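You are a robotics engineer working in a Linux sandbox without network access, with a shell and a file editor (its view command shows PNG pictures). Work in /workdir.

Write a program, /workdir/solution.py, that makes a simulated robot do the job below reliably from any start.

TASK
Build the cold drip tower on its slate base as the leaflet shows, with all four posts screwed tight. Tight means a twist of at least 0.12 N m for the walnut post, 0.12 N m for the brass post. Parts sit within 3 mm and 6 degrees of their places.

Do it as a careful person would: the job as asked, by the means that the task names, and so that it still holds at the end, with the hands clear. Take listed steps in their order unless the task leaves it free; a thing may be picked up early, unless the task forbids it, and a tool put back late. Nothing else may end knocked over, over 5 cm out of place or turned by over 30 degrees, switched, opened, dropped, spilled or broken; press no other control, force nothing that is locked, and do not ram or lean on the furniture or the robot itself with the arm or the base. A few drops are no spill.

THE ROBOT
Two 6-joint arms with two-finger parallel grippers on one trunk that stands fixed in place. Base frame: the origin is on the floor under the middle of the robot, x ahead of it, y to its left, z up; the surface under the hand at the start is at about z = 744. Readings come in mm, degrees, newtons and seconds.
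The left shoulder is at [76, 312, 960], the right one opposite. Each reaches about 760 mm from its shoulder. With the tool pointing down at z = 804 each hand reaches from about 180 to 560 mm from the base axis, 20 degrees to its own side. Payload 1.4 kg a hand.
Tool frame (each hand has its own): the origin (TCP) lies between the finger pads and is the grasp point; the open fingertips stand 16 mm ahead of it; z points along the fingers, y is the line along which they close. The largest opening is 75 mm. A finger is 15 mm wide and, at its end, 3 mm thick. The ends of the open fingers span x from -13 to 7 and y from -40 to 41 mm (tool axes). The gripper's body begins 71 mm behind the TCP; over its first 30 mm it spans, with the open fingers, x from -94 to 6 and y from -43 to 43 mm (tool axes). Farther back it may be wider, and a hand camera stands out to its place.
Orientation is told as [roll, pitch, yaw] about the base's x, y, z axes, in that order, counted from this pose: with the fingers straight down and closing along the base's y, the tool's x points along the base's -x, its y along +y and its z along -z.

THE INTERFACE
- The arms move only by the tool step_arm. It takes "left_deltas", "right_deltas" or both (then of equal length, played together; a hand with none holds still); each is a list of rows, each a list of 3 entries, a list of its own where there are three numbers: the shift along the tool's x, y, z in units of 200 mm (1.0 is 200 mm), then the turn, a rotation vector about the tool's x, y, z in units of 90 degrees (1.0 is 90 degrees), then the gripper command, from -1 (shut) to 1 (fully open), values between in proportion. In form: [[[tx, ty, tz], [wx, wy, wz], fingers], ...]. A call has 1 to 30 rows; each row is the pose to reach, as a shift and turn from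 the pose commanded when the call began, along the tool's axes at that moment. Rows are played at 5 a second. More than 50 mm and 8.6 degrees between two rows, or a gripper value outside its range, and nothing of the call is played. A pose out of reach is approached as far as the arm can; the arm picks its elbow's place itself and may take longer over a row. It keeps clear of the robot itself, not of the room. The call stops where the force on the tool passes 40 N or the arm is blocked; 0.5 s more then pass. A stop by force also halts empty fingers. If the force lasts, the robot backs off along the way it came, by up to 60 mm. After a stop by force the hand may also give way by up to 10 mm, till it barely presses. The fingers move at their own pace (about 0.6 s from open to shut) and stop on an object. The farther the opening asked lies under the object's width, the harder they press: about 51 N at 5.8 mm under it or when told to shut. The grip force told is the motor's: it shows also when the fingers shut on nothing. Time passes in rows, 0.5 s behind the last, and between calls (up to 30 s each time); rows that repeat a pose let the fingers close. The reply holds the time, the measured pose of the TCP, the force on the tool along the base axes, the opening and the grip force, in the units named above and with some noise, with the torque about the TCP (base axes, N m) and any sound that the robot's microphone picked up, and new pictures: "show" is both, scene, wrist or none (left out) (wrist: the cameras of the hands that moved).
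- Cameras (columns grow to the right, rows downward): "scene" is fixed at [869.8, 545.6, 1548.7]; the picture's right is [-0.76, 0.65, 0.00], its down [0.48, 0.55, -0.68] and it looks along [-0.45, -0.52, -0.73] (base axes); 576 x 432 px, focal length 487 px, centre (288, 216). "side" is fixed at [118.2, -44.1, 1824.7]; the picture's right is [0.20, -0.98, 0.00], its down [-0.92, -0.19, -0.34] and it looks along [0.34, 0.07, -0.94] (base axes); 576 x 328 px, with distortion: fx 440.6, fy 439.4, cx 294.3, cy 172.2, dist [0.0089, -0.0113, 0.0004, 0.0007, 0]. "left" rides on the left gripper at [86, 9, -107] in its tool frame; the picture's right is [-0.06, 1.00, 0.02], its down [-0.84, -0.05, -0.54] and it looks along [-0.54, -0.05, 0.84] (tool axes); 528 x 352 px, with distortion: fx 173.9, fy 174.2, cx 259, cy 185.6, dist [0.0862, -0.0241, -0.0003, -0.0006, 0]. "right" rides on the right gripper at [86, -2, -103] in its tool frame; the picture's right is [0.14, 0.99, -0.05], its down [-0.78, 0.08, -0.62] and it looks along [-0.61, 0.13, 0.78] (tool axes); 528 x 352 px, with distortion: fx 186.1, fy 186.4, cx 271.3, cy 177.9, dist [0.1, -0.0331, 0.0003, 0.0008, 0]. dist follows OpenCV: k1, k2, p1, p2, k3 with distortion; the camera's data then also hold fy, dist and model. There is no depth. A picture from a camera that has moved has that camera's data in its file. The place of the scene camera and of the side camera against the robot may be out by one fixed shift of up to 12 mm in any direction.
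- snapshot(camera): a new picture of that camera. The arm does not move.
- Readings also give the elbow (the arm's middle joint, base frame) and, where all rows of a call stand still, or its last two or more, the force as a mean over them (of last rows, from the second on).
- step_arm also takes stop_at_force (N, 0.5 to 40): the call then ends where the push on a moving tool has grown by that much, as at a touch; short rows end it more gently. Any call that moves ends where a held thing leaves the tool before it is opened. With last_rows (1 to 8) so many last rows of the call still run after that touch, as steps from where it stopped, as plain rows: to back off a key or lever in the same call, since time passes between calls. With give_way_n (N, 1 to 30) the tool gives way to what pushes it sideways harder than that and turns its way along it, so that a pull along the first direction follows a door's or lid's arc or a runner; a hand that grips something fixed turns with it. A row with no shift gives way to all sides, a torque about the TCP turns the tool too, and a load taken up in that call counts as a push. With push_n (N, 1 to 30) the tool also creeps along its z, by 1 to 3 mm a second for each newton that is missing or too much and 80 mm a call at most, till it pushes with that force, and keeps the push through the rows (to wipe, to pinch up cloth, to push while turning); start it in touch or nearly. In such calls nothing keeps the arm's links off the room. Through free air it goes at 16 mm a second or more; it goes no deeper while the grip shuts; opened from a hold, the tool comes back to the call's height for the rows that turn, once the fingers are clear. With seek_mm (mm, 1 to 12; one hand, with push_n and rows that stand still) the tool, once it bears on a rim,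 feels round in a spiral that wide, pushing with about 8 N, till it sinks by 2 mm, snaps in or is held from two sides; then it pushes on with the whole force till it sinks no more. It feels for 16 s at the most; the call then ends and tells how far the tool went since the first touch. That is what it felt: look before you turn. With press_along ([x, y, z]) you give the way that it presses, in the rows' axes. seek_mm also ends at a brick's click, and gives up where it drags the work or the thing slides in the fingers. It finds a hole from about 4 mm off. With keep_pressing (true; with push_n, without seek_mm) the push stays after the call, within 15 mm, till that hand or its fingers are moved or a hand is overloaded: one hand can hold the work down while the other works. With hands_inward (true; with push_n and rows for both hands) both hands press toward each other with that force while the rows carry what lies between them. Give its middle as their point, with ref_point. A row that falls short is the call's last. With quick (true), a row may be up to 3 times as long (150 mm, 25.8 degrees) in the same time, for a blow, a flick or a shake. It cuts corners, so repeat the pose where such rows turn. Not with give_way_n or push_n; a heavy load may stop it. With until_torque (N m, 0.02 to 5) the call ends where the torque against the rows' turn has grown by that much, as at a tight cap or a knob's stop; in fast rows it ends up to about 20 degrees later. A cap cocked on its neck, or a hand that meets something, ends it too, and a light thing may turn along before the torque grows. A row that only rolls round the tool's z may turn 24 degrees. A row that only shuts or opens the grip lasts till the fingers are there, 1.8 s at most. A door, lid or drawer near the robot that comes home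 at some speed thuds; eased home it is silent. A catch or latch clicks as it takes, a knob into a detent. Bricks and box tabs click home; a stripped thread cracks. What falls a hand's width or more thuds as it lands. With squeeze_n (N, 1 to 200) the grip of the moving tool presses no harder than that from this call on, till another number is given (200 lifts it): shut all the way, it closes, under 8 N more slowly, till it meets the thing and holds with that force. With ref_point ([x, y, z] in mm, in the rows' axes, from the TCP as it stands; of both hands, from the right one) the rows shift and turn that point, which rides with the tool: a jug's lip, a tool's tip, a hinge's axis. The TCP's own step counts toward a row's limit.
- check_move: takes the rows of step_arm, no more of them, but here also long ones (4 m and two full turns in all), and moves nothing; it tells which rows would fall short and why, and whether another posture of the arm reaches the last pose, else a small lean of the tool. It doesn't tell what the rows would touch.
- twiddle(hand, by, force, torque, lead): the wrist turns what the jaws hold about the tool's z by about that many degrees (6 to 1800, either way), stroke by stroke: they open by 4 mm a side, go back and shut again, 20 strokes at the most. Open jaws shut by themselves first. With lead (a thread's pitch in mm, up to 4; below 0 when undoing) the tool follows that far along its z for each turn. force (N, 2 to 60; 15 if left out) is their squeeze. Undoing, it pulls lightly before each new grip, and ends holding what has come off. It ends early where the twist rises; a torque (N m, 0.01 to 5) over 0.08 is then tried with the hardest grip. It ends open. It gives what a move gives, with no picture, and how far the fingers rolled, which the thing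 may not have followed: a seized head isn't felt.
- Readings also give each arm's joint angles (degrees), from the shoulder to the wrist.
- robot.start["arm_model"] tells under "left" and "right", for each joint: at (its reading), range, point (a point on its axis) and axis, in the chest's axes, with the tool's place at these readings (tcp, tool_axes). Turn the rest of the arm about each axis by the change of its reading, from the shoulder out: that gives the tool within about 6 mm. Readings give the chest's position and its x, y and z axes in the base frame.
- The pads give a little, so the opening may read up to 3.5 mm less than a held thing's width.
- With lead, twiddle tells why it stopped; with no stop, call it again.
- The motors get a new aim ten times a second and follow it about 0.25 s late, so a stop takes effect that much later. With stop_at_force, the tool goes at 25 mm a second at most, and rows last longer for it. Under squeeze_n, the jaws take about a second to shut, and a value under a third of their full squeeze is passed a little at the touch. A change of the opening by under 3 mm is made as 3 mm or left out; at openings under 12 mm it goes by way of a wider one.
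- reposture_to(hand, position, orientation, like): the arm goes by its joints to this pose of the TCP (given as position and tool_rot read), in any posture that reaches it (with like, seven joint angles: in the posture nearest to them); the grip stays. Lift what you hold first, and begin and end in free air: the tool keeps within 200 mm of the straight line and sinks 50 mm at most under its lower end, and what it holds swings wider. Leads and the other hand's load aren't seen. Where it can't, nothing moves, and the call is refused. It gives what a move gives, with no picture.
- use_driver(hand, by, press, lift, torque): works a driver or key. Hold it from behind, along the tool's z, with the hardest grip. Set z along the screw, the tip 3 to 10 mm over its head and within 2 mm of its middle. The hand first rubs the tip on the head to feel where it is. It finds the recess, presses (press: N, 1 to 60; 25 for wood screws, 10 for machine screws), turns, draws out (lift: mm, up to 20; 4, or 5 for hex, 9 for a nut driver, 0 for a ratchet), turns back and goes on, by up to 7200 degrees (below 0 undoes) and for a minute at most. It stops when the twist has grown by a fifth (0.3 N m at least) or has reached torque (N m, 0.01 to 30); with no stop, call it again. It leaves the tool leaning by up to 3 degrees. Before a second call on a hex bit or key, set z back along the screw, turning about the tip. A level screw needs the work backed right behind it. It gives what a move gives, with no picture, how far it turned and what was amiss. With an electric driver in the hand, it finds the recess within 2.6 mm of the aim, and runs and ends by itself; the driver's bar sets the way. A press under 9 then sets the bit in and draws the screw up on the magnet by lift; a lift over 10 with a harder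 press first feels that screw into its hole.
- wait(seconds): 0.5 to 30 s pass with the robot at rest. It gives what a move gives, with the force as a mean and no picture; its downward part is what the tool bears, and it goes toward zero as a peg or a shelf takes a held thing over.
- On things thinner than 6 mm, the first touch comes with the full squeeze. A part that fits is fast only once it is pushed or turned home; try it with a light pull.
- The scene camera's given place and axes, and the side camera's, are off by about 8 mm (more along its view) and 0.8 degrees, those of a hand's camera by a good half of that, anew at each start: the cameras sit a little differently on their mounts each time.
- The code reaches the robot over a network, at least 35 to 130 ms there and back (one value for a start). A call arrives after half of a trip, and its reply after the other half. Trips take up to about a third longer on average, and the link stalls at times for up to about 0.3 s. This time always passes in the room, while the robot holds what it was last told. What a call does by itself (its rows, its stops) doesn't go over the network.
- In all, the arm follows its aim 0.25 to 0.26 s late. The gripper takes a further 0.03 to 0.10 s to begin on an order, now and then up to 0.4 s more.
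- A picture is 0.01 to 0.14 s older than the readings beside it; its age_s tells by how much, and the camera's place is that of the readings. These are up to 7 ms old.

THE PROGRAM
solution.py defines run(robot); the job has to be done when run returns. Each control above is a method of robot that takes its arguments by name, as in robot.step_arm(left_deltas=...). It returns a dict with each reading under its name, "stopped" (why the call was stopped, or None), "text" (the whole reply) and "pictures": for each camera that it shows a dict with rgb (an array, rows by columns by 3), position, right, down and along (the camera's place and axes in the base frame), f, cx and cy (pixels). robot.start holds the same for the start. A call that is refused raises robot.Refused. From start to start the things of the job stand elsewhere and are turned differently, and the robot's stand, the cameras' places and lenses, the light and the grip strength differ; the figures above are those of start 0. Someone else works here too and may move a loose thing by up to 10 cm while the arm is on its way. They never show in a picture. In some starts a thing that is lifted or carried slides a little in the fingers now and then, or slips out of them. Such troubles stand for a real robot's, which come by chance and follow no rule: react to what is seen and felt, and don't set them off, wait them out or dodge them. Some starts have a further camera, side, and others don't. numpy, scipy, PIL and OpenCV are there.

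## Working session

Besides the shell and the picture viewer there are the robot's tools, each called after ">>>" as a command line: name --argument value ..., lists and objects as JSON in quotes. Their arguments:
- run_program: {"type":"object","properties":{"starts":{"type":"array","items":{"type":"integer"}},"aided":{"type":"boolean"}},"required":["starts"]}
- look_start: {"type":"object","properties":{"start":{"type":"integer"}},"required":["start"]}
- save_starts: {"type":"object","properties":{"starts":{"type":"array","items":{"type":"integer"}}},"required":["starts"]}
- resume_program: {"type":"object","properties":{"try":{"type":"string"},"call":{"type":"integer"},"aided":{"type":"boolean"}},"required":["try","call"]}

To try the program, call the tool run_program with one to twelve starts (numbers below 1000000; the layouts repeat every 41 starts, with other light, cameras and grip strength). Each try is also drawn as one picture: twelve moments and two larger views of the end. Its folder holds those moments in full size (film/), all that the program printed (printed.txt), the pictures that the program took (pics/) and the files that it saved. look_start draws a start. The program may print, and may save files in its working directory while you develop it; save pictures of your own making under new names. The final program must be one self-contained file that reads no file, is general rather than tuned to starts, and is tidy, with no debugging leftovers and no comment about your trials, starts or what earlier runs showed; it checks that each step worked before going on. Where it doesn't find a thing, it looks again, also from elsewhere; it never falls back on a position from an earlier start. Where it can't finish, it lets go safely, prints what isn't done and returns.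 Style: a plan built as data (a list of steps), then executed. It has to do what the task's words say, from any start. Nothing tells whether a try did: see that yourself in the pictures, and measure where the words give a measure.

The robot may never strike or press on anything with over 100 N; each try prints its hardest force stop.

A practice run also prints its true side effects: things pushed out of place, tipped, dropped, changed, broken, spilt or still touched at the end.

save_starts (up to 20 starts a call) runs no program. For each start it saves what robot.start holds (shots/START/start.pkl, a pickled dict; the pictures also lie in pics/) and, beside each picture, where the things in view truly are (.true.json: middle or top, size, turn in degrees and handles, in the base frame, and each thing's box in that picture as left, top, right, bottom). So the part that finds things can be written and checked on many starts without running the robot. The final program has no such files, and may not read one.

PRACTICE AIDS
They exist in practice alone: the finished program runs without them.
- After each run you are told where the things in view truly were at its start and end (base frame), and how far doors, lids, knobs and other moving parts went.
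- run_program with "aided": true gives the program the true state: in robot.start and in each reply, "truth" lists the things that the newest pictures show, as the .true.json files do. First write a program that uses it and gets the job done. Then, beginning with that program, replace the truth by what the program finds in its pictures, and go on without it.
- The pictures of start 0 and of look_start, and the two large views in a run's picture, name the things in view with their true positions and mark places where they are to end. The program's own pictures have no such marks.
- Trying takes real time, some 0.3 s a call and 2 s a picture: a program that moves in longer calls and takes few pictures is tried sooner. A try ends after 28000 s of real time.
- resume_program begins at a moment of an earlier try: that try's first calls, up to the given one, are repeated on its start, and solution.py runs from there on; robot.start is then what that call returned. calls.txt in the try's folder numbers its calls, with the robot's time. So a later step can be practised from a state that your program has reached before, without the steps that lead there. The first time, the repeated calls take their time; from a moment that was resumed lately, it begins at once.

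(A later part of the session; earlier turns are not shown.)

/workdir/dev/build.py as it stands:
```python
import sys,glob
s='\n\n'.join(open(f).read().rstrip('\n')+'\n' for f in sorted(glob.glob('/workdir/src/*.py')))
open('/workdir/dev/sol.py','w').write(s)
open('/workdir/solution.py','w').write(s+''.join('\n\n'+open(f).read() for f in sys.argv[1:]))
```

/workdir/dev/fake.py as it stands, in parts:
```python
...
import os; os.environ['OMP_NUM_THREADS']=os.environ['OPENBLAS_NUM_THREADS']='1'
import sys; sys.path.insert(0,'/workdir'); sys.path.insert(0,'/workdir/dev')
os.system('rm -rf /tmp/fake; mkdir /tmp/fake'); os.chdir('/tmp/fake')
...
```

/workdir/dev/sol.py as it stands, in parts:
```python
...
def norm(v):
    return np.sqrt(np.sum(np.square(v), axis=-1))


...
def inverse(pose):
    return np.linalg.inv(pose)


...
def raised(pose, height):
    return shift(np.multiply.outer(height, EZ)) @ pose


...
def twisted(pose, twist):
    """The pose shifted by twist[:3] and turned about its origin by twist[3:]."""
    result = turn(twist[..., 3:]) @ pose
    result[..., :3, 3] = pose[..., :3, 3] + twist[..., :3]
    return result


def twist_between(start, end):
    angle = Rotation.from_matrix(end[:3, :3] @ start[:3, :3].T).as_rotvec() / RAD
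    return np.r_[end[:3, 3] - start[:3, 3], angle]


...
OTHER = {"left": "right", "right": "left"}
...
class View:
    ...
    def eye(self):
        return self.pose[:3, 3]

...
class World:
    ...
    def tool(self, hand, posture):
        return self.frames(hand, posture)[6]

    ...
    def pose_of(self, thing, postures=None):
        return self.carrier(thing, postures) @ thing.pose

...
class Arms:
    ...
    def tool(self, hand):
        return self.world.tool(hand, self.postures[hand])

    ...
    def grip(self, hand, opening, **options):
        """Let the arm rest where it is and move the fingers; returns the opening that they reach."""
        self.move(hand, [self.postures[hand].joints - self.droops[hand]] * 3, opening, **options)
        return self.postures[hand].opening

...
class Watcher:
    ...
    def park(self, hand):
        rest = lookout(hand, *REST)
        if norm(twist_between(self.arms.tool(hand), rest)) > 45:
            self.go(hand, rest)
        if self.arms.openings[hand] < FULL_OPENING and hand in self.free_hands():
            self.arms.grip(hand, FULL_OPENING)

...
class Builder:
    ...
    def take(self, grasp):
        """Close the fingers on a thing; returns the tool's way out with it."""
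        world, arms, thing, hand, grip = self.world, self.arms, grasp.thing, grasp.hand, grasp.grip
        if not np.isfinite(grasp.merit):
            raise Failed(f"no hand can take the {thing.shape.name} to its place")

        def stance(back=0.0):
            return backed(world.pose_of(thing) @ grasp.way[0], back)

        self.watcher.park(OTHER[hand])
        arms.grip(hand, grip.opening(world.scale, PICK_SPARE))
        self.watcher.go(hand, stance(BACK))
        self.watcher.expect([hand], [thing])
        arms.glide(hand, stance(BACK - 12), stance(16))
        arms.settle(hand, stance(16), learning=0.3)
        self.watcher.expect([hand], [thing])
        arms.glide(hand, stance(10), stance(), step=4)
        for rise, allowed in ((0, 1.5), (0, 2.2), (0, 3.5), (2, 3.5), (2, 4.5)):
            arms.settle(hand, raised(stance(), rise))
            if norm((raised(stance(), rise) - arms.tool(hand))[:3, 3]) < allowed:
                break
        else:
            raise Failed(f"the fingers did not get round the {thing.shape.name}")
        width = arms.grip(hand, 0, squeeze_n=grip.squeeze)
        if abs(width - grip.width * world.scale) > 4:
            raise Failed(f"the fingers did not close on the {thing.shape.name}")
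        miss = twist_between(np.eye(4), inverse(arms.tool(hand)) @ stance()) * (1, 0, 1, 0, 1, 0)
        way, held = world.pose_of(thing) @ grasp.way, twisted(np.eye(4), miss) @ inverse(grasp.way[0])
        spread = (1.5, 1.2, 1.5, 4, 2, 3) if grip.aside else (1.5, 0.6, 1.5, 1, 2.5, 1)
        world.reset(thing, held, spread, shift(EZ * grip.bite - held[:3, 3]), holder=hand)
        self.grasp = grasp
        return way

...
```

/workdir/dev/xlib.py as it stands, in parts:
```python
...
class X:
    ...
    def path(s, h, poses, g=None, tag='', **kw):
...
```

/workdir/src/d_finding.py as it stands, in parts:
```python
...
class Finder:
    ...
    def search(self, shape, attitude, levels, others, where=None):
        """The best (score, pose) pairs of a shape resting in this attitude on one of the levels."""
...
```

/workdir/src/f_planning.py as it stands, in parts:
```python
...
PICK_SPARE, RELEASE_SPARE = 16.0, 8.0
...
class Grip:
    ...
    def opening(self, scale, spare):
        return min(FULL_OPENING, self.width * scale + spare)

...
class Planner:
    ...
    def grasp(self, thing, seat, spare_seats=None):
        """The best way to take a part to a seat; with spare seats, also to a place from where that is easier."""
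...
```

```bash
cd /workdir && cat src/e_motion.py src/g_plan.py src/h_looking.py
```

```text
# ------------------------------------------------------------------ motion

# Of each joint: degrees of friction, bare and per N m of load, of give per N m, and of droop.
BARE_FRICTION = np.array([0.39, 0.35, 0.3, 0.7, 0.84, 0.9])
LOAD_FRICTION = np.array([0, 0.11, 0.11, 0.3, 0.6, 0])
SOFTNESS = np.array([0.7, 0.7, 0.7, 2.9, 5.7, 5.7])
DROOP = np.array([0, 0.25, 0.22, 0, 0, 0])
SHAKE_SIGNS = np.array([1, 1, -1, 1, -1, 1])
MOST_ROWS = 30


def friction(joints):
    """By how much each joint's command has to lead before the joint moves."""
    return BARE_FRICTION + LOAD_FRICTION * np.abs(gravity_torques(joints))


def bearing(joints, loads):
    """What the commands need more to bear straight down with these loads, told in mm of the arm's give."""
    rise = jacobian(link_frames(np.eye(4), joints))[2]
    return -np.outer(loads, SOFTNESS * rise / (SOFTNESS @ rise ** 2))


def tool_pose(place, azimuth, tilt):
    """The tool at a place, with its fingers tilted from straight down toward the azimuth."""
    return shift(place) @ turn(EZ, azimuth) @ turn(EY, 180 - np.asarray(tilt))


def line_between(start, end, count):
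    return twisted(start, np.outer(np.arange(1, count + 1) / count, twist_between(start, end)))


def row_sizes(poses):
    """Each step between the poses, as a share of what one row may do."""
    steps = inverse(poses[:-1]) @ poses[1:]
    return np.maximum(norm(steps[:, :3, 3]) / 50, Rotation.from_matrix(steps[:, :3, :3]).magnitude() / RAD / 8.6)


class Arms:
    """Moves the soft, sticky arms to true poses, and takes their cameras' pictures."""

    def __init__(self, robot, world):
        self.robot, self.world = robot, world
        self.commands = {hand: read_joints(hand, robot.start) for hand in SIDE}
        self.openings = dict.fromkeys(SIDE, FULL_OPENING)
        self.droops = dict.fromkeys(SIDE, DROOP)
        self.postures = {hand: posture_of(hand, robot.start, self.commands[hand]) for hand in SIDE}
        self.reply, self.views, self.adrift = robot.start, {}, set()

    def joints(self, hand):
        return self.world.true_joints(hand, self.postures[hand])

    def tool(self, hand):
        return self.world.tool(hand, self.postures[hand])

    def offsets(self, hand):
        """How much the true joint angles exceed the readings."""
        return self.world.offsets(hand, self.postures[hand].joints, self.postures[hand].terms)

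    def readings_for(self, hand, joints):
        """What the joints read when they truly stand at these angles."""
        return joints - [self.world.offsets(hand, near, error_terms(near, near)) for near in joints - self.offsets(hand)]

    def readings_at(self, hand, poses):
        return self.readings_for(hand, backward(self.world.stands[hand], poses))

    def _note(self, reply):
        self.reply = reply
        self.postures = {hand: posture_of(hand, reply, self.commands[hand]) for hand in SIDE}

    def _resume(self, hand):
        """After a stop the arms' commands are unknown; set one anew to where its arm is."""
        joints = self.postures[hand].joints
        with suppress(self.robot.Refused):
            reply = self.robot.reposture_to(hand=hand, position=self.reply[hand + "_position"],
                                            orientation=self.reply[hand + "_tool_rot"], like=self.reply[hand + "_joint angles"])
            self.commands[hand] = joints
            self._note(reply)
            self.adrift.remove(hand)

    def _rows(self, hand, commands, openings):
        """The rows for joint commands; those that are just out of reach are drawn toward the last one."""
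        commands, fingers = commands.copy(), np.clip(2 * openings / FULL_OPENING - 1, -1, 1).tolist()
        for _ in range(4):
            moves = inverse(forward(STANDS[hand], self.commands[hand])) @ forward(STANDS[hand], commands)
            twists = [twist_between(np.eye(4), move) for move in moves]
            rows = {hand + "_deltas": [[(twist[:3] / 200).tolist(), (twist[3:] / 90).tolist(), value]
                                       for twist, value in zip(twists, fingers)]}
            short = re.search(r"fall short: row (\d[\d, ]*)", self.robot.check_move(**rows)["text"])
            if not short:
                return rows
            numbers = [int(number) - 1 for number in re.findall(r"\d+", short[1])]
            commands[numbers] += np.clip(commands[-1] - commands[numbers], -0.6, 0.6)
        raise Failed(f"a move of the {hand} arm is out of reach")

    def move(self, hand, commands, opening=None, **options):
        """Send joint commands as rows; a new opening is ordered from the second row on."""
        opening = self.openings[hand] if opening is None else opening
        for side in sorted(self.adrift):
            self._resume(side)
        way = np.array([self.commands[hand], *commands])
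        counts = (row_sizes(forward(STANDS[hand], way)) / 0.9).astype(int)
        commands = np.concatenate([np.linspace(a, b, count + 2)[1:] for a, b, count in zip(way, way[1:], counts)])
        for first in range(0, len(commands), MOST_ROWS):
            part = commands[first:first + MOST_ROWS]
            try:
                rows = self._rows(hand, part, np.r_[self.openings[hand], np.full(len(part) - 1, opening)])
                reply = self.robot.step_arm(**rows, **options)
            except self.robot.Refused as refusal:
                raise Failed(f"a move of the {hand} arm was refused: {refusal}") from refusal
            stopped = reply["stopped"] or ("out of reach" if "out of reach" in reply["text"] else None)
            self.commands[hand], self.openings[hand] = part[-1], opening
            if stopped:
                self.commands, self.adrift = {side: read_joints(side, reply) for side in SIDE}, set(SIDE)
            self._note(reply)
            if stopped:
                raise Failed(f"the {hand} arm was stopped: {stopped}")

    def _leading(self, hand, joints):
        """Commands that run ahead of a way through true joint angles by the joints' friction."""
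        anchor, pull, commands = self.postures[hand].joints, np.zeros(6), []
        for reading in self.readings_for(hand, joints):
            moving = np.abs(reading - anchor) > 0.05
            pull, anchor = np.where(moving, np.sign(reading - anchor), pull), np.where(moving, reading, anchor)
            commands.append(reading + pull * friction(reading) - self.droops[hand])
        return commands

    def travel(self, hand, corners, pace=0.62):
        """Go through true joint angles, easing in and out."""
        corners = [self.joints(hand), *corners]
        way = np.concatenate([np.linspace(a, b, 40) for a, b in zip(corners, corners[1:])])
        gone = np.r_[0, np.cumsum(row_sizes(forward(STANDS[hand], way)) + 1e-6)]
        count = int(gone[-1] / pace) + 3
        speeds = np.minimum(np.minimum(np.arange(count), np.arange(count)[::-1]) + 1, 3)
        marks = np.cumsum(speeds) / speeds.sum() * gone[-1]
        commands = self._leading(hand, np.transpose([np.interp(marks, gone, column) for column in way.T]))
        self.move(hand, commands + commands[-1:])

    def follow(self, hand, poses):
        commands = self._leading(hand, backward(self.world.stands[hand], poses))
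        self.move(hand, commands + commands[-1:])

    def glide(self, hand, *poses, step=8.0):
        """Go along straight lines through true poses."""
        way = [self.tool(hand)]
        for pose in poses:
            twist = twist_between(way[-1], pose)
            way.extend(line_between(way[-1], pose, int(max(norm(twist[:3]) / step, norm(twist[3:]) / min(step, 7))) + 1))
        self.follow(hand, np.array(way[1:]))

    def _shake(self, hand, goals, sizes):
        """Go through joint readings with a shake that frees the joints from their friction; returns the miss."""
        shake = np.outer(sizes * np.resize((1, 1, -1, -1), len(sizes)), SHAKE_SIGNS * friction(goals[-1]))
        self.move(hand, goals - self.droops[hand] + shake)
        return self.postures[hand].joints - goals[-1]

    def settle(self, hand, pose, learning=0.0):
        """Come to rest on a nearby pose; in free air the miss tells how the arm droops."""
        miss = self._shake(hand, self.readings_at(hand, pose[None]), np.r_[np.linspace(2, 0.8, 16), 0])
        self.droops[hand] = self.droops[hand] + learning * np.clip(miss, -2 * learning, 2 * learning)

    def lower(self, hand, pose, gap, depth, load=0.0):
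        """Sink slowly from `gap` above a pose to `depth` below it; returns the load that the arm then bears down with."""
        count = min(MOST_ROWS - 9, int(gap + depth + load / 2) + 1)
        heights = np.interp(np.arange(count + 9), (-1, count), (gap, -depth))
        goals = self.readings_at(hand, raised(pose, heights))
        self._shake(hand, goals + bearing(goals[0], np.interp(np.arange(count + 9), (-1, 4), (0, load))),
                    np.r_[np.full(count, 1.6), np.linspace(1.5, 0.8, 8), 0])
        return load + depth + (self.tool(hand) - pose)[2, 3]

    def feel(self, hand, pose, gap, depth, radius):
        """The same, but at the pose the hand feels round in a circle with a light load."""
        rows = np.arange(MOST_ROWS)
        heights = np.interp(rows, (-1, 4, 19, 23), (gap, -1.5, -1.5, -depth))
        circle = turn(EZ, 52 * rows)[:, :3, 0] * np.interp(rows, (5, 12, 19, 22), (0, radius, radius, 0))[:, None]
        goals = self.readings_at(hand, shift(circle) @ raised(pose, heights))
        self._shake(hand, goals + bearing(goals[5], np.interp(rows, (4, 7, 19, 23), (0, 5, 5, 0))),
                    np.interp(rows, (21, 28, 29), (1.6, 0.8, 0)))

    def grip(self, hand, opening, **options):
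        """Let the arm rest where it is and move the fingers; returns the opening that they reach."""
        self.move(hand, [self.postures[hand].joints - self.droops[hand]] * 3, opening, **options)
        return self.postures[hand].opening

    def look(self, hand):
        picture = self.robot.snapshot(camera=hand)["pictures"][hand]
        self.views[hand] = view = View(hand, picture, dict(self.postures))
        self.world.aim(view)
        return view
# -------------------------------------------------------------------- plan

@dataclass(frozen=True)
class Step:
    """Put a part on earlier ones, at x and z in their frames; the other figures are those of a Seat."""
    name: str
    shape: Shape
    on: list
    x: float
    z: float
    entry: float
    clear: float = 0.0
    drop: float = 0.0
    snug: bool = False
    screwed: bool = False


PLAN = [
    Step("cork coaster", COASTER, ["base"], 0, BASE_TOP, 3.5, drop=4),
    Step("first walnut post", WALNUT_POST, ["base"], WALNUT_X, BASE_TOP, 11, drop=4, screwed=True),
    Step("second walnut post", WALNUT_POST, ["base"], -WALNUT_X, BASE_TOP, 11, drop=4, screwed=True),
    Step("glass server", SERVER, ["cork coaster"], 0, COASTER.height, 0),
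    Step("long deck", LONG_DECK, ["first walnut post", "second walnut post"], 0, WALNUT_TOP, 10.5),
    Step("first brass post", BRASS_POST, ["long deck"], BRASS_X, DECK_TOP, 11, drop=4, screwed=True),
    Step("second brass post", BRASS_POST, ["long deck"], -BRASS_X, DECK_TOP, 11, drop=4, screwed=True),
    Step("lower seat ring", RING, ["long deck"], 0, DECK_TOP - 7.8, 7.8, drop=5),
    Step("amber glass", AMBER_GLASS, ["lower seat ring"], 0, RING.height - 14, 14),
    Step("white filter", FILTER, ["amber glass"], 0, GLASS_FLOOR, AMBER_GLASS.height - GLASS_FLOOR, snug=True),
    Step("drip spreader", SPREADER, ["amber glass"], 0, AMBER_GLASS.height - 5.6, 5.6, drop=3),
    Step("short deck", SHORT_DECK, ["first brass post", "second brass post"], 0, BRASS_TOP, 23),
    Step("upper seat ring", RING, ["short deck"], 0, DECK_TOP - 7.8, 7.8, drop=5),
    Step("blue glass", BLUE_GLASS, ["upper seat ring"], 0, RING.height - 14, 14),
    Step("drip nozzle", NOZZLE, ["blue glass"], 0, GLASS_FLOOR - 26, 26, BLUE_GLASS.height - GLASS_FLOOR + 26, drop=17),
    Step("walnut cover", COVER, ["blue glass"], 0, BLUE_GLASS.height - 6, 6),
    Step("first finial", FINIAL, ["first brass post"], 0, BRASS_TOP + DECK_TOP, 11, drop=3),
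    Step("second finial", FINIAL, ["second brass post"], 0, BRASS_TOP + DECK_TOP, 11, drop=3),
]
# ----------------------------------------------------------------- looking

# Places in free air from which the left hand surveys the table: x, y, z, azimuth and tilt.
LOOKOUTS = [(270, 440, 945, 0, 0), (400, 450, 940, -20, 5), (490, 400, 940, -60, 10), (480, 260, 940, 0, 20),
            (520, 330, 940, 60, 15), (370, 250, 940, 40, 0), (260, 250, 940, 0, -5), (260, 60, 940, -10, 0),
            (380, 60, 940, -70, 0), (470, 100, 940, 40, 10), (520, 60, 1000, -30, 45), (450, 150, 1080, -50, 40)]
REST = (260, 460, 1000, 30, 0)
LEAST_SHARE, GONE_SHARE = 0.5, 0.3
NEAR = 140.0


def lookout(hand, x, y, z, azimuth, tilt):
    return tool_pose((x, y * SIDE[hand], z), azimuth * SIDE[hand], tilt)


class Watcher:
    """Brings the hand cameras to where they see something, and keeps the world model true."""

    def __init__(self, world, arms, planner):
        self.world, self.arms, self.planner = world, arms, planner
        self.least_share = LEAST_SHARE
        self.forgotten, self.doubted = [], []

    def route(self, hand, pose):
        return self.planner.route(hand, backward(self.world.stands[hand], pose))

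    def go(self, hand, pose, make_way=True):
        """Travel to a pose; if there is no free way, the other arm makes way first."""
        corners = self.route(hand, pose) or self.route(hand, pose)
        if corners:
            self.arms.travel(hand, corners)
        elif make_way:
            self.go(OTHER[hand], lookout(OTHER[hand], *REST), make_way=False)
            self.go(hand, pose, make_way=False)
        else:
            raise Failed(f"no free way was found for the {hand} arm")

    def park(self, hand):
        rest = lookout(hand, *REST)
        if norm(twist_between(self.arms.tool(hand), rest)) > 45:
            self.go(hand, rest)
        if self.arms.openings[hand] < FULL_OPENING and hand in self.free_hands():
            self.arms.grip(hand, FULL_OPENING)

    def free_hands(self):
        return [hand for hand in SIDE if all(thing.holder != hand for thing in self.world.things)]

    def middle(self, thing):
        return placed(self.world.pose_of(thing, self.arms.postures), EZ * thing.shape.height * self.world.scale / 2)

    def survey(self, shapes):
        views = []
        for hand in sorted(SIDE, key=lambda hand: -self.arms.tool(hand)[2, 3]):
            tool = self.arms.tool(hand)
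            self.arms.glide(hand, raised(tool, max(0, 960 - tool[2, 3])), lookout(hand, *REST), step=30)
        for hand, place in product(SIDE, LOOKOUTS + [REST]):
            with suppress(Failed):
                self.arms.glide(hand, lookout(hand, *place), step=35)
            views.append(self.arms.look(hand))
        survey(self.world, views, shapes)
        self.world.covariance *= 4

    def watch(self, hand, target, eyes, steepness, lowest=75, other_way=()):
        """Bring a camera to see the target, clear of the other hand's way; returns whether that was possible."""
        other = OTHER[hand]
        joints = [self.arms.joints(other)] + [backward(self.world.stands[other], pose) for pose in other_way]
        other_arm = self.planner.balls_at(other, np.array(joints)).reshape(-1, 4)
        for _ in range(3):
            viewpoint = self.planner.viewpoint(hand, target, other_arm, eyes, steepness, lowest)
            corners = viewpoint is not None and self.planner.route(hand, viewpoint)
            if corners:
                self.arms.travel(hand, corners)
                return True
        return False

    def observe(self, hands, wanted):
        """Take pictures and fit the wanted things and their neighbours; returns the shown shares."""
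        things = [t for t in self.world.things if t in wanted
                  or norm((self.middle(t) - self.middle(wanted[0]))[:2]) < NEAR + t.shape.radius]
        return track(self.world, [self.arms.look(hand) for hand in hands], things, wanted, self.least_share)

    def expect(self, hands, wanted):
        """The same, but the wanted things have to be there; returns the least of their shares."""
        shares = self.observe(hands, wanted)
        for thing in wanted:
            if shares.get(thing, 1) < self.least_share - (0.15 if thing.holder or thing.parent else 0):
                raise Missed(thing)
        return min(shares.get(thing, 1) for thing in wanted)

    def examine(self, thing):
        """Look afresh at a thing that has been put on another, from two sides at once."""
        self.world.loosen(thing.slot, (1.5, 1.5, 2, 2, 2, 1))
        hands = []
        for hand in self.free_hands():
            eyes = [(self.arms.tool(side) @ self.world.mounts[side])[:3, 3] for side in SIDE]
            if self.watch(hand, self.middle(thing), eyes, 20):
                hands.append(hand)
        self.expect(hands or self.free_hands(), [thing, thing.parent])

    def gauge(self, thing):
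        """Measure from above, from many sides, where a thing stands on the tower."""
        views = self.look_around(self.middle(thing), (80, 60, 70), 130)
        things = [t for t in self.world.things if t.parent or t is self.world.base]
        if not views or track(self.world, views, things, [thing], self.least_share).get(thing, 0) < self.least_share - 0.15:
            raise Missed(thing)

    def look_around(self, target, steepnesses, lowest):
        views, hands = [], self.free_hands()
        for hand in hands:
            self.park(hand)
        for hand in hands:
            if target[1] * SIDE[hand] > -200 or len(hands) == 1:
                for steepness in steepnesses:
                    if self.watch(hand, target, [view.eye for view in views], steepness, lowest):
                        views.append(self.arms.look(hand))
                self.park(hand)
        return views

    def look_everywhere(self):
        views = []
        for hand in self.free_hands():
            self.park(hand)
        for hand in self.free_hands():
            for place in LOOKOUTS + self.planner.random.uniform(-1, 1, (len(LOOKOUTS), 5)) * (30, 60, 10, 30, 5):
                joints = backward(self.world.stands[hand], lookout(hand, *place))
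                if (self.planner.room(hand, joints) > 3
                        and self.planner.clearance(hand, joints, self.planner.tool_balls(hand)) > 1.5 * TRAVEL_GAP):
                    self.go(hand, lookout(hand, *place))
                    views.append(self.arms.look(hand))
            self.park(hand)
        return views

    def forget(self, thing):
        """Take a thing out of the world; a place that has misled twice is passed over from then on."""
        self.world.things.remove(thing)
        ghost = Thing(thing.shape, self.world.pose_of(thing, self.arms.postures), thing.slot)
        if any(t.shape is ghost.shape and norm((t.pose - ghost.pose)[:3, 3]) < 12 for t in self.forgotten):
            self.world.phantoms.append(ghost)
        self.forgotten.append(ghost)

    def seek(self, shapes, where=None):
        """Look for parts around a place, or all over the table."""
        if where is None:
            views = self.look_everywhere()
        else:
            views = self.look_around(np.r_[where[:2], self.world.table + 30], (75, 45, 60, 45), 170)
        if views and shapes == [BASE]:
            find_base_again(Finder(self.world, views))
        elif views:
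            standing = [t for t in self.world.things if not t.holder]
            Adjustment(self.world, views).fit_edges(standing, standing)
            find_parts(Finder(self.world, views), shapes, where)

    def look_across(self, thing, hand):
        """See a lying thing from its side, which shows at which end its foot is."""
        where, axis, views = self.middle(thing), thing.pose[:3, 2], []
        self.park(OTHER[hand])
        for steepness in (85, 65, 45):
            if self.watch(hand, where, [where + axis], steepness, lowest=100):
                views.append(self.arms.look(hand))
        if views:
            tell_ends(self.world, sorted(views, key=lambda view: abs(unit(view.eye - where) @ axis))[:2], thing)

    def inspect(self, thing, hand, eyes, loose):
        """Whether a part is where it is believed to be; it and its loose neighbours are sought anew if not."""
        where, shares, evidence = self.middle(thing), {}, 0
        least = (LEAST_SHARE + self.least_share) / 2 + (-0.03 if thing.shape.clear or thing.shape.mouth else 0.07)
        for other in loose:
            self.world.loosen(other.slot, (0.7, 0.7, 0.3, 0.1, 0.1, 0.3))
        for looker, steepness in ((hand, 45), (hand, 70), (OTHER[hand], 45), (hand, 45)):
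            self.park(OTHER[looker])
            if self.watch(looker, where, eyes, steepness, lowest=100):
                shares = self.observe([looker], [thing])
                eyes = [self.arms.views[looker].eye]
                evidence += max(shares.get(thing, 0) - least, -0.07)
            if not -0.18 < evidence < 0.1:
                break
        there = evidence > 0
        if there and is_lying(thing.pose) and not thing.seat:
            self.look_across(thing, looker)
        gone = [t for t in loose
                if (not there if t is thing else shares.get(t, 1) < GONE_SHARE and t not in self.doubted)]
        for other in gone:
            self.forget(other)
        if gone:
            known = list(self.world.things)
            self.seek([other.shape for other in gone], where)
            found = [t.shape for t in self.world.things if t not in known]
            kept = [t for t in gone if t is not thing and t.shape not in found]
            self.world.things += kept
            self.doubted += kept
        return there
```

```bash
cd /workdir && grep -nE "FAIL|CRASH|STOP|END|SEEK|SETD|ASIDE|TAKE" runs/026_start283/say.txt | tail -30 | cut -c1-260; cat dev/lg.sh; cat dev/evt.py | head -150
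```

```text
1014:[1854 2619s] SEEK ['drip nozzle'] [ 555.7  -451.15  918.95] -> []
1036:[1915 2686s] SEEK ['drip nozzle'] None -> [('drip_nozzle', array([ 543., -468.,  759.]), 93)]
1043:[1927 2706s] ENDS drip_nozzle [np.float64(0.13), np.float64(0.34)] same
1058:[1954 2746s] FAILED the left arm was stopped: stopped in row 2 (right hand): the held thing left the tool; the commanded pose is now the measured one in carry_out>bring>put>arrive>watch_way>watch>travel>move
1066:[1978 2773s] SEEK ['drip nozzle'] [ 554.24 -430.58  794.42] -> []
1086:[2033 2834s] SEEK ['drip nozzle'] None -> []
1087:[2033 2834s] FAILED the drip nozzle was not found in carry_out>bring>choose
1107:[2088 2903s] SEEK ['drip nozzle'] None -> []
1108:[2088 2903s] FAILED the drip nozzle was not found in carry_out>bring>choose
1129:[2148 2981s] SEEK ['drip nozzle'] None -> []
1130:[2148 2981s] FAILED the drip nozzle was not found in carry_out>bring>choose
1151:[2206 3051s] SEEK ['drip nozzle'] None -> []
1152:[2206 3051s] FAILED the drip nozzle was not found in carry_out>bring>choose
1172:[2261 3119s] SEEK ['drip nozzle'] None -> []
1173:[2261 3119s] FAILED the drip nozzle was not found in carry_out>bring>choose
1194:[2319 3196s] SEEK ['drip nozzle'] None -> []
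1195:[2319 3196s] FAILED the drip nozzle was not found in carry_out>bring>choose
1215:[2374 3264s] SEEK ['drip nozzle'] None -> []
1216:[2374 3264s] FAILED the drip nozzle was not found in carry_out>bring>choose
1236:[2429 3329s] SEEK ['drip nozzle'] None -> []
1237:[2429 3329s] FAILED the drip nozzle was not found in carry_out>bring>choose
1257:[2484 3398s] SEEK ['drip nozzle'] None -> []
1258:[2484 3398s] FAILED the drip nozzle was not found in carry_out>bring>choose
1279:[2542 3464s] SEEK ['drip nozzle'] None -> []
1280:[2542 3464s] FAILED the drip nozzle was not found in carry_out>bring>choose
1302:[2603 3540s] SEEK ['drip nozzle'] None -> []
1303:[2603 3540s] FAILED the drip nozzle was not found in carry_out>bring>choose
1324:[2661 3615s] SEEK ['drip nozzle'] None -> []
1325:[2661 3615s] STOPPED the drip nozzle was not found
1326:[2661 3615s] END real 4107 cpu 303
#!/bin/bash
# lg.sh RUN from to [pattern]
awk -F'[][ ]' -v a=$2 -v b=$3 '$2>=a && $2<=b' /workdir/runs/$1*/say.txt | sed -e 's/ miss \[.*//' -e 's/|.*upd/ upd/' -e 's/ s [01]\.[0-9]*$//' -e 's/  */ /g' -e 's/ entry.*//' -e 's/^\[\([0-9]*\) [0-9]*s\]/\1/' | grep -E "${4:-.}" | cut -c1-170
EV = []; DEPTH = [0]
def tid(t): return t and t.slot.start
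def top(owner, name, make):
    old = globals()[name] if owner is None else getattr(owner, name)
    def new(*a, **k):
        DEPTH[0] += 1
        try: r = old(*a, **k)
        finally: DEPTH[0] -= 1
        if not DEPTH[0]: EV.append((name, TAP.n, make(r, *a, **k)))
        return r
    if owner is None: globals()[name] = new
    else: setattr(owner, name, new)
hook(None, 'posture_of', lambda r, m, h, o, c, *a: setattr(r, 'raw', (TAP.n if TAP else 0, r.joints, r.opening, c)))
hook(Arms, 'look', lambda v, m, *a: setattr(v, 'raw', (v.hand, sum(n == 'snapshot' for n, _, _ in TAP.log) - 1, {h: p.raw for h, p in v.postures.items()})))
def _things(w): return [(tid(t), t.shape.name, t.pose, t.holder, tid(t.parent), t.seat is not None) for t in w.things]
top(None, 'survey', lambda r, w, V, sh: ([v.raw for v in V], _things(w)))
top(None, 'track', lambda r, w, V, th, wanted, least: ([v.raw for v in V], [tid(t) for t in th], [tid(t) for t in wanted], least, {tid(t): s for t, s in r.items()}, _things(w), TAP.truth))
top(None, 'find_parts', lambda r, f, sh, where=None: ([v.raw for v in f.views], [s.name for s in sh], where, _things(f.world)))
top(None, 'find_base_again', lambda r, f: ([v.raw for v in f.views],))
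top(None, 'tell_ends', lambda r, w, V, t: ([v.raw for v in V], tid(t)))
top(World, 'reset', lambda r, w, t, pose, spread, axes=np.eye(4), holder=None, parent=None: (tid(t), pose, spread, axes, holder, tid(parent)))
top(World, 'loosen', lambda r, w, slot, spread, axes=np.eye(4): (slot.start, spread, axes))
```

```bash
cd /workdir && sed -n 1036,1060p runs/026_start283/say.txt | cut -c1-300; cat dev/dlib.py
```

```text
[1915 2686s] SEEK ['drip nozzle'] None -> [('drip_nozzle', array([ 543., -468.,  759.]), 93)]
[1915 2686s]  plan drip_nozzle [ 543. -468.  759.] lean 93 right tilt 66 grip 0 merit -20.3 
[1917 2697s]  travel r 1 [ 570. -455.  843.] [ 0.2 -5.   2.6 -0.2 -0.1 -0.6]
[1918 2697s]  obs r drip_nozzle=0.66 | board=0.93 wooden_holder=0.89 upd [ 0.1  0.4 -0.9  0.2 -0.  -0. ] s 1.015
[1920 2701s]  travel r 1 [ 576. -459.  844.] [-0.6 -1.2  0.7 -0.  -0.3  0.2]
[1923 2703s]  travel r 1 [ 548. -484.  853.] [ 0.6  1.9  1.8 -0.2 -0.3 -0.2]
[1926 2706s]  travel r 1 [ 530. -428.  843.] [-0.2 -1.7  0.4  0.1  0.2 -0.1]
[1927 2706s] ENDS drip_nozzle [np.float64(0.13), np.float64(0.34)] same
[1927 2706s]  plan drip_nozzle [ 540. -465.  763.] lean 96 right tilt 72 grip 0 merit -24.9 
[1931 2714s]  travel r 1 [ 563. -365.  813.] [-0.2 -0.1 -0.3  0.3 -0.1 -0.7]
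[1932 2714s]  obs r drip_nozzle=0.63 | board=0.98 wooden_holder=0.94 upd [ 0.2 -0.9 -0.7  0.4  0.1  0.2] s 1.015
[1934 2717s]  follow r 6 [ 0.3  3.5  2.1  0.1 -0.3  0.2] tz -0.07
[1936 2721s]  settle r [-0.5 -0.2 -2.2  0.1  0.2  0.2] miss [-0.01  0.27  0.29 -0.08  0.04 -0.07]
[1937 2721s]  obs r drip_nozzle=0.65 | board=0.98 wooden_holder=0.93 upd [ 0.6 -1.1  0.7 -0.3 -0.1  0.2] s 1.015
[1939 2723s]  follow r 5 [-0.9  3.4  1.2  0.2  0.2  0.5] tz -0.1
[1941 2727s]  settle r [ 0.6 -0.6  1.8 -0.2 -0.2  0. ] miss [-0.01  0.27  0.29 -0.08  0.04 -0.07]
[1943 2731s]  settle r [ 0.4  1.9  3.2 -0.1 -0.5  0.2] miss [-0.01  0.27  0.29 -0.08  0.04 -0.07]
[1945 2735s]  settle r [ 3.5  0.3  2.  -0.2 -0.7  0.2] miss [-0.01  0.27  0.29 -0.08  0.04 -0.07]
[1947 2739s]  settle r [ 2.1  0.9  1.3  0.1 -0.2  0.1] miss [-0.01  0.27  0.29 -0.08  0.04 -0.07]
[1949 2741s]  grip r 0 {'squeeze_n': 30.0} -> 15.2 29.3
[1951 2744s]  follow r 9 [ 0.9  1.5 -2.9  0.   0.1  0.2] tz -0.02
[1952 2744s]  obs r drip_nozzle=0.70 | board=0.94 wooden_holder=0.87 upd [-2.3  2.7  5.7 -0.7 -3.4  1.9] s 1.015
[1954 2746s] FAILED the left arm was stopped: stopped in row 2 (right hand): the held thing left the tool; the commanded pose is now the measured one in carry_out>bring>put>arrive>watch_way>watch>travel>move
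[1958 2749s]  grip r 0 {} -> 0.0 32.3
[1962 2755s]  travel r 1 [ 262. -460. 1000.] [ 1.5 -0.4  0.3 -0.3 -0.2  0.2]
import pickle, time, traceback, os, glob
np.set_printoptions(precision=2, suppress=True, linewidth=200)
class Tap:
    def __init__(s, robot):
        s.r = robot; s.start = robot.start; s.Refused = robot.Refused; s.n = 0; s.log = []; s.t = robot.start['time']; s.truth = robot.start.get('truth')
    def __getattr__(s, name):
        f = getattr(s.r, name)
        def call(**kw):
            o = f(**kw); s.n += 1; s.t = o.get('time', s.t); s.truth = o.get('truth') or s.truth
            s.log.append((name, kw, {k: v for k, v in o.items() if k != 'pictures'}))
            if name == 'check_move' and 'short' in o['text']: say('SHORT', o['text'][:160])
            return o
        return call
SHAPES = {s.name: s for s in list(globals().values()) if isinstance(s, Shape)}
class Pk(pickle.Pickler):
    def persistent_id(s, o):
        if isinstance(o, Shape): return 'S' + o.name
        if isinstance(o, Tap): return 'T'
        if isinstance(o, type) and o.__module__ == Shape.__module__ and globals().get(o.__name__) is o: return 'C' + o.__name__
class Un(pickle.Unpickler):
    def persistent_load(s, k): return SHAPES[k[1:]] if k[0] == 'S' else globals()[k[1:]] if k[0] == 'C' else TAP
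TAP = None
def dump(o, name):
    with open(name, 'wb') as f: Pk(f).dump(o)
def undump(name): return Un(open(name, 'rb')).load()
def say(*a): TAP and print(f'[{TAP.n} {TAP.t:.0f}s]', *[round(float(x), 3) if isinstance(x, (float, np.floating)) else x for x in a], file=open('say.txt', 'a'), flush=True)
def overlay(S, name):
    views = list({id(s.view): s.view for l in S.values() for s in l}.values())
    for v in views:
        im = cv2.resize(v.rgb, None, fx=3, fy=3, interpolation=cv2.INTER_CUBIC)
        for l in S.values():
            for s in l:
                if s.view is v:
                    for p, q in zip(s.pixels + s.normals * s.moved[:, None], s._matches(s.moved, .8).max(1)):
                        cv2.circle(im, tuple(np.rint((p + .5) * 3 - .5).astype(int).tolist()), 1, (0, 255, 0) if q > .3 else (255, 0, 255), -1)
        cv2.imwrite(f'{name}{v.hand[0]}.jpg', im[::-1, ::-1, ::-1], [1, 80])
LAST = {}
def nm(t): return t.shape.name.replace(' ', '_')
def hook(owner, name, after=None, before=None):
    old = globals()[name] if owner is None else getattr(owner, name)
    def new(*a, **k):
        memo = before(*a, **k) if before else None
        r = old(*a, **k)
        if after: after(r, memo, *a, **k)
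        return r
    if owner is None: globals()[name] = new
    else: setattr(owner, name, new)
hook(None, 'shown_shares', before=lambda S, *a, **k: LAST.update(S=S))
def _obs(r, m, W, hands, wanted):
    overlay(LAST['S'], f'o{TAP.n:04d}')
    say(' obs', ''.join(h[0] for h in hands), ' '.join(f'{nm(t)}={r.get(t, -1):.2f}' for t in wanted), '|', ' '.join(f'{nm(t)}={v:.2f}' for t, v in r.items() if t not in wanted), 'upd', twist_between(m, wanted[0].pose).round(1), 's', W.world.scale)
hook(Watcher, 'observe', _obs, lambda W, hands, wanted: wanted[0].pose)
def _mis(r, m, b, t, seat):
    R = b.world.goal(seat); p = inverse(R) @ b.world.pose_of(t, b.arms.postures); key = (TAP.n, round(r[0], 2))
    if r[0] < 30 and LAST.get('m') != key: say('  MISFIT', nm(t), 'held' if t.holder else 'free', rotated(R, p[:3, 3]).round(1), 'askew', round(r[2], 1), 'entry', round(seat.entry, 1))
    LAST['m'] = key
hook(Builder, 'misfit', _mis)
hook(Arms, 'settle', lambda r, m, A, h, pose, learning=0: say(' settle', h[0], twist_between(pose, A.tool(h)).round(1), 'miss', A.droops[h]))
for _n in ('lower', 'feel'): hook(Arms, _n, lambda r, m, A, h, pose, gap, depth, c=0, _n=_n: say('', _n, h[0], round(depth, 1), c, twist_between(raised(pose, -depth), A.tool(h)).round(1), A.postures[h].opening))
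hook(Watcher, 'gauge', lambda r, m, W, t: (overlay(LAST['S'], f'o{TAP.n:04d}'), say('GAUGE', t.pose[:3, 3], t.parent.pose[:3, 3], [(s.view.hand[0], f'{s.support:.2f}', round(90 - np.degrees(np.arccos(unit(s.view.eye - W.middle(t))[2])))) for s in LAST['S'][t]])))
hook(Watcher, 'examine', before=lambda W, t: say('EXAMINE', nm(t)))
hook(Arms, 'grip', lambda r, m, A, h, o, **k: say(' grip', h[0], o, k, '->', r, A.reply[h + '_finger_force']) if o == 0 else 0)
hook(Arms, 'follow', lambda r, m, A, h, poses: say(' follow', h[0], len(poses), twist_between(poses[-1], A.tool(h)).round(1), 'tz', A.reply[h + '_torque'][2]))
hook(Arms, 'travel', lambda r, m, A, h, c: say(' travel', h[0], len(c), A.tool(h)[:3, 3].round(), twist_between(forward(A.world.stands[h], c[-1]), A.tool(h)).round(1)))
hook(Planner, 'grasp', lambda g, m, P, t, seat, sp=None: sp is not None and say(' plan', nm(t), P.world.pose_of(t)[:3, 3].round(), 'lean', round(lean(P.world.pose_of(t))), g.hand, 'tilt', round(heading(-g.way[0][2, [2, 0]])), 'grip', GRIPS[t.shape].index(g.grip), 'merit', round(g.merit, 1), 'RELAY' * (g.seat is not seat)))
hook(Planner, 'clearing', lambda g, m, P, t, N: g and say('ASIDE', nm(g.thing), g.hand, P.world.goal(g.seat)[:3, 3].round(), g.merit))
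hook(Planner, 'sweep', lambda r, m, *a: say(' sweep', r[0], len(r[1]) * 8 - 8, 180 - lean(r[1][0])))
hook(Watcher, 'seek', lambda r, m, W, sh, where=None: say('SEEK', [s.name for s in sh], where, '->', [(nm(t), t.pose[:3, 3].round(), round(lean(t.pose))) for t in W.world.things if t not in m]), lambda W, *a: list(W.world.things))
hook(Builder, 'recover', before=lambda b, f: say('FAILED', f[-1], 'in', '>'.join(x.name for x in traceback.extract_tb(f[-1].__traceback__) if x.name != 'new')))
hook(Builder, 'carry_out', lambda r, m, b, s: say('DONE', s.name, round(TAP.t - m), 's'), lambda b, s: (checkpoint(b, s), say('STEP', s.name), TAP.t)[2])
hook(None, 'tell_ends', lambda r, m, w, V, t: say('ENDS', nm(t), [round(abs(unit(v.eye - m[:3, 3]) @ m[:3, 2]), 2) for v in V], 'same' if m[:3, 2] @ t.pose[:3, 2] > 0 else 'FLIPPED'), lambda w, V, t: t.pose)
hook(Builder, 'set_down', before=lambda b: say('SETDOWN'))
def save_all():
    pickle.dump(TAP.log, open('calls.pkl', 'wb')); pickle.dump(TAP.start, open('start.pkl', 'wb'))
    if 'EV' in globals(): pickle.dump(EV, open('events.pkl', 'wb'))
def key_of(o): return '_'.join(str(round(x / 4)) for x in o['left_position'] + o['right_position'])
def checkpoint(b, step):
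    b.next = PLAN.index(step); dump(b, f'c{TAP.n:04d}.pkl'); o = b.arms.reply
    print(TAP.n, TAP.t, *o['left_position'], *o['right_position'], file=open('index.txt', 'a'))
def boot(robot):
    global TAP
    TAP = Tap(robot); o = robot.start
    if o['time'] > 1:
        for f in sorted(glob.glob('/workdir/runs/*/index.txt'))[::-1]:
            for row in np.loadtxt(f, ndmin=2):
                if abs(row[1] - o['time']) < 35 and norm(row[2:] - (o['left_position'] + o['right_position'])) < 2:
                    TAP.n = int(row[0]); say('resumed', f); return undump(f'{f[:-9]}c{TAP.n:04d}.pkl')
    b = Builder(TAP); b.begin(); b.next = 0; say('scale', b.world.scale, len(b.world.things)); return b
def main(b):
    try:
        for step in PLAN[b.next:LIMIT]: b.carry_out(step)
    except Failed as f: print('STOPPED', step.name, f); say('STOPPED', f)
    b.finish()
LIMIT = 99
def run(robot):
    t0 = time.time()
    try: main(boot(robot))
    except Exception: traceback.print_exc(limit=-3, file=__import__('sys').stdout); say('CRASH', traceback.format_exc())
    say('END real', round(time.time() - t0), 'cpu', round(time.process_time())); save_all()
```

```bash
cd /workdir && python3 - <<'E'
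import glob,re,collections
C=collections.Counter()
for f in sorted(glob.glob('runs/02[2-6]*/say.txt')):
    L=open(f).read().splitlines(); plan=''
    for i,l in enumerate(L):
        if ' plan ' in l: plan=l
        if ' grip ' in l and 'squeeze' in l and 'settle' in L[i-1]:
            k=1
            while 'settle' in L[i-k-1]: k+=1
            C[k]+=1
            if k>=4: print(f[5:17],re.sub(r'\s+',' ',plan)[:90],[re.search(r'settle . \[(.*?)\]',x)[1].split()[:3] for x in L[i-k:i]])
print(C)
E
```

```text
023_start134 [1935 2850s] plan brass_finial [421. 621. 746.] lean 93 left tilt -54 grip 0 merit -17.3  [['0.9', '0.9', '4.9'], ['2.5', '0.4', '4.8'], ['1.', '0.8', '4.9'], ['1.', '0.5', '3.3'], ['0.7', '1.', '2.8']]
023_start154 [1720 2355s] plan brass_finial [472. 453. 731.] lean 0 left tilt 48 grip 0 merit -13.1  [['2.2', '2.2', '2.6'], ['4.2', '1.5', '2.4'], ['2.5', '2.8', '2.7'], ['1.7', '0.9', '0.5']]
023_start154 [1905 2623s] plan brass_finial [513. 400. 736.] lean 83 left tilt 90 grip 0 merit -18.9  [['0.8', '-0.6', '2.7'], ['1.4', '-0.2', '2.8'], ['2.9', '0.5', '2.7'], ['1.8', '-0.2', '0.7']]
023_start205 [955 1246s] plan brass_post [530. 113. 758.] lean 0 right tilt 42 grip 0 merit -9.1  [['-2.2', '0.3', '-0.1'], ['0.5', '1.3', '3.'], ['0.8', '1.3', '3.8'], ['-0.2', '-0.1', '0.1']]
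024_start193 [2427 3642s] plan brass_finial [258. 331. 745.] lean 1 left tilt -42 grip 0 merit -23.3  [['1.8', '-1.3', '4.9'], ['1.7', '-1.3', '5.'], ['1.8', '-1.8', '4.8'], ['1.3', '-0.3', '2.9']]
024_start196 [159 215s] plan cork_coaster [550. -0. 735.] lean 3 right tilt 30 grip 0 merit -25.7  [['3.2', '-0.3', '3.'], ['0.9', '1.9', '4.3'], ['2.8', '1.1', '3.'], ['0.6', '0.1', '3.5'], ['0.9', '-0.1', '1.8']]
024_start204 [1442 2020s] plan amber_glass [408. 464. 757.] lean 0 left tilt 24 grip 0 merit -9.3  [['-1.8', '1.4', '-1.2'], ['-2.7', '1.8', '-2.'], ['-2.9', '1.', '-3.'], ['-1.9', '1.6', '-2.3']]
026_start283 [1927 2706s] plan drip_nozzle [ 540. -465. 763.] lean 96 right tilt 72 grip 0 merit -24.9  [['0.6', '-0.6', '1.8'], ['0.4', '1.9', '3.2'], ['3.5', '0.3', '2.'], ['2.1', '0.9', '1.3']]
026_start284 [1789 2440s] plan brass_finial [ 520. -201. 747.] lean 0 right tilt -42 grip 0 merit -26.5 [['2.5', '0.1', '3.1'], ['2.1', '0.8', '3.3'], ['3.4', '0.7', '3.4'], ['2.2', '1.6', '0.6']]
Counter({1: 341, 2: 204, 3: 63, 4: 7, 5: 2})
```

```bash
cd /workdir && python3 - <<'E'
import sys; sys.path.insert(0,'/workdir/dev'); from sub import *
sub('i','''        self.watcher.park(OTHER[hand])
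        arms.grip(hand, grip.opening(world.scale, PICK_SPARE))''','''        def miss():
            return twist_between(np.eye(4), inverse(arms.tool(hand)) @ stance())

        self.watcher.park(OTHER[hand])
        arms.grip(hand, grip.opening(world.scale, PICK_SPARE))''')
sub('i','''            if norm((raised(stance(), rise) - arms.tool(hand))[:3, 3]) < allowed:''','''            if norm((raised(stance(), rise) - arms.tool(hand))[:3, 3]) < allowed and miss()[2] < 3 + self.planner.whim / 2:''')
sub('i','''        miss = twist_between(np.eye(4), inverse(arms.tool(hand)) @ stance()) * (1, 0, 1, 0, 1, 0)
        way, held = world.pose_of(thing) @ grasp.way, twisted(np.eye(4), miss) @ inverse(grasp.way[0])
''','''        way = world.pose_of(thing) @ grasp.way
        held = twisted(np.eye(4), miss() * (1, 0, 1, 0, 1, 0)) @ inverse(grasp.way[0])
''')
E
python3 dev/build.py dev/dlib.py dev/evt.py && cd dev && time python3 fake.py 2>&1 | tail -5; grep -E "FAIL|CRASH|STOP|END|SEEK|SETD|ASIDE|DONE" /tmp/fake/say.txt | cut -c1-200 | tail -30
```

```text
[133 130s] DONE cork coaster 59 s
[243 246s] DONE first walnut post 116 s
[368 387s] DONE second walnut post 141 s
[449 490s] DONE glass server 103 s
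[502 552s] DONE long deck 62 s
[603 654s] DONE first brass post 103 s
[702 756s] DONE second brass post 102 s
[753 813s] DONE lower seat ring 57 s
[806 876s] DONE amber glass 62 s
[938 1023s] DONE white filter 147 s
[989 1082s] DONE drip spreader 60 s
[1044 1145s] DONE short deck 63 s
[1093 1203s] DONE upper seat ring 59 s
[1148 1264s] DONE blue glass 61 s
[1203 1330s] DONE drip nozzle 65 s
[1252 1391s] DONE walnut cover 61 s
[1362 1518s] DONE first finial 128 s
[1417 1582s] DONE second finial 64 s
[1423 1592s] END real 149 cpu 149
real	2m29.410s
user	2m27.774s
sys	0m1.083s
```

```bash
cd /workdir && rm -rf tmp/src_c13a && cp -r src tmp/src_c13a && df -h . | tail -1 && du -sh runs
```

```text
/dev/vda        252G   22G   60G  27% /
17G	runs
```

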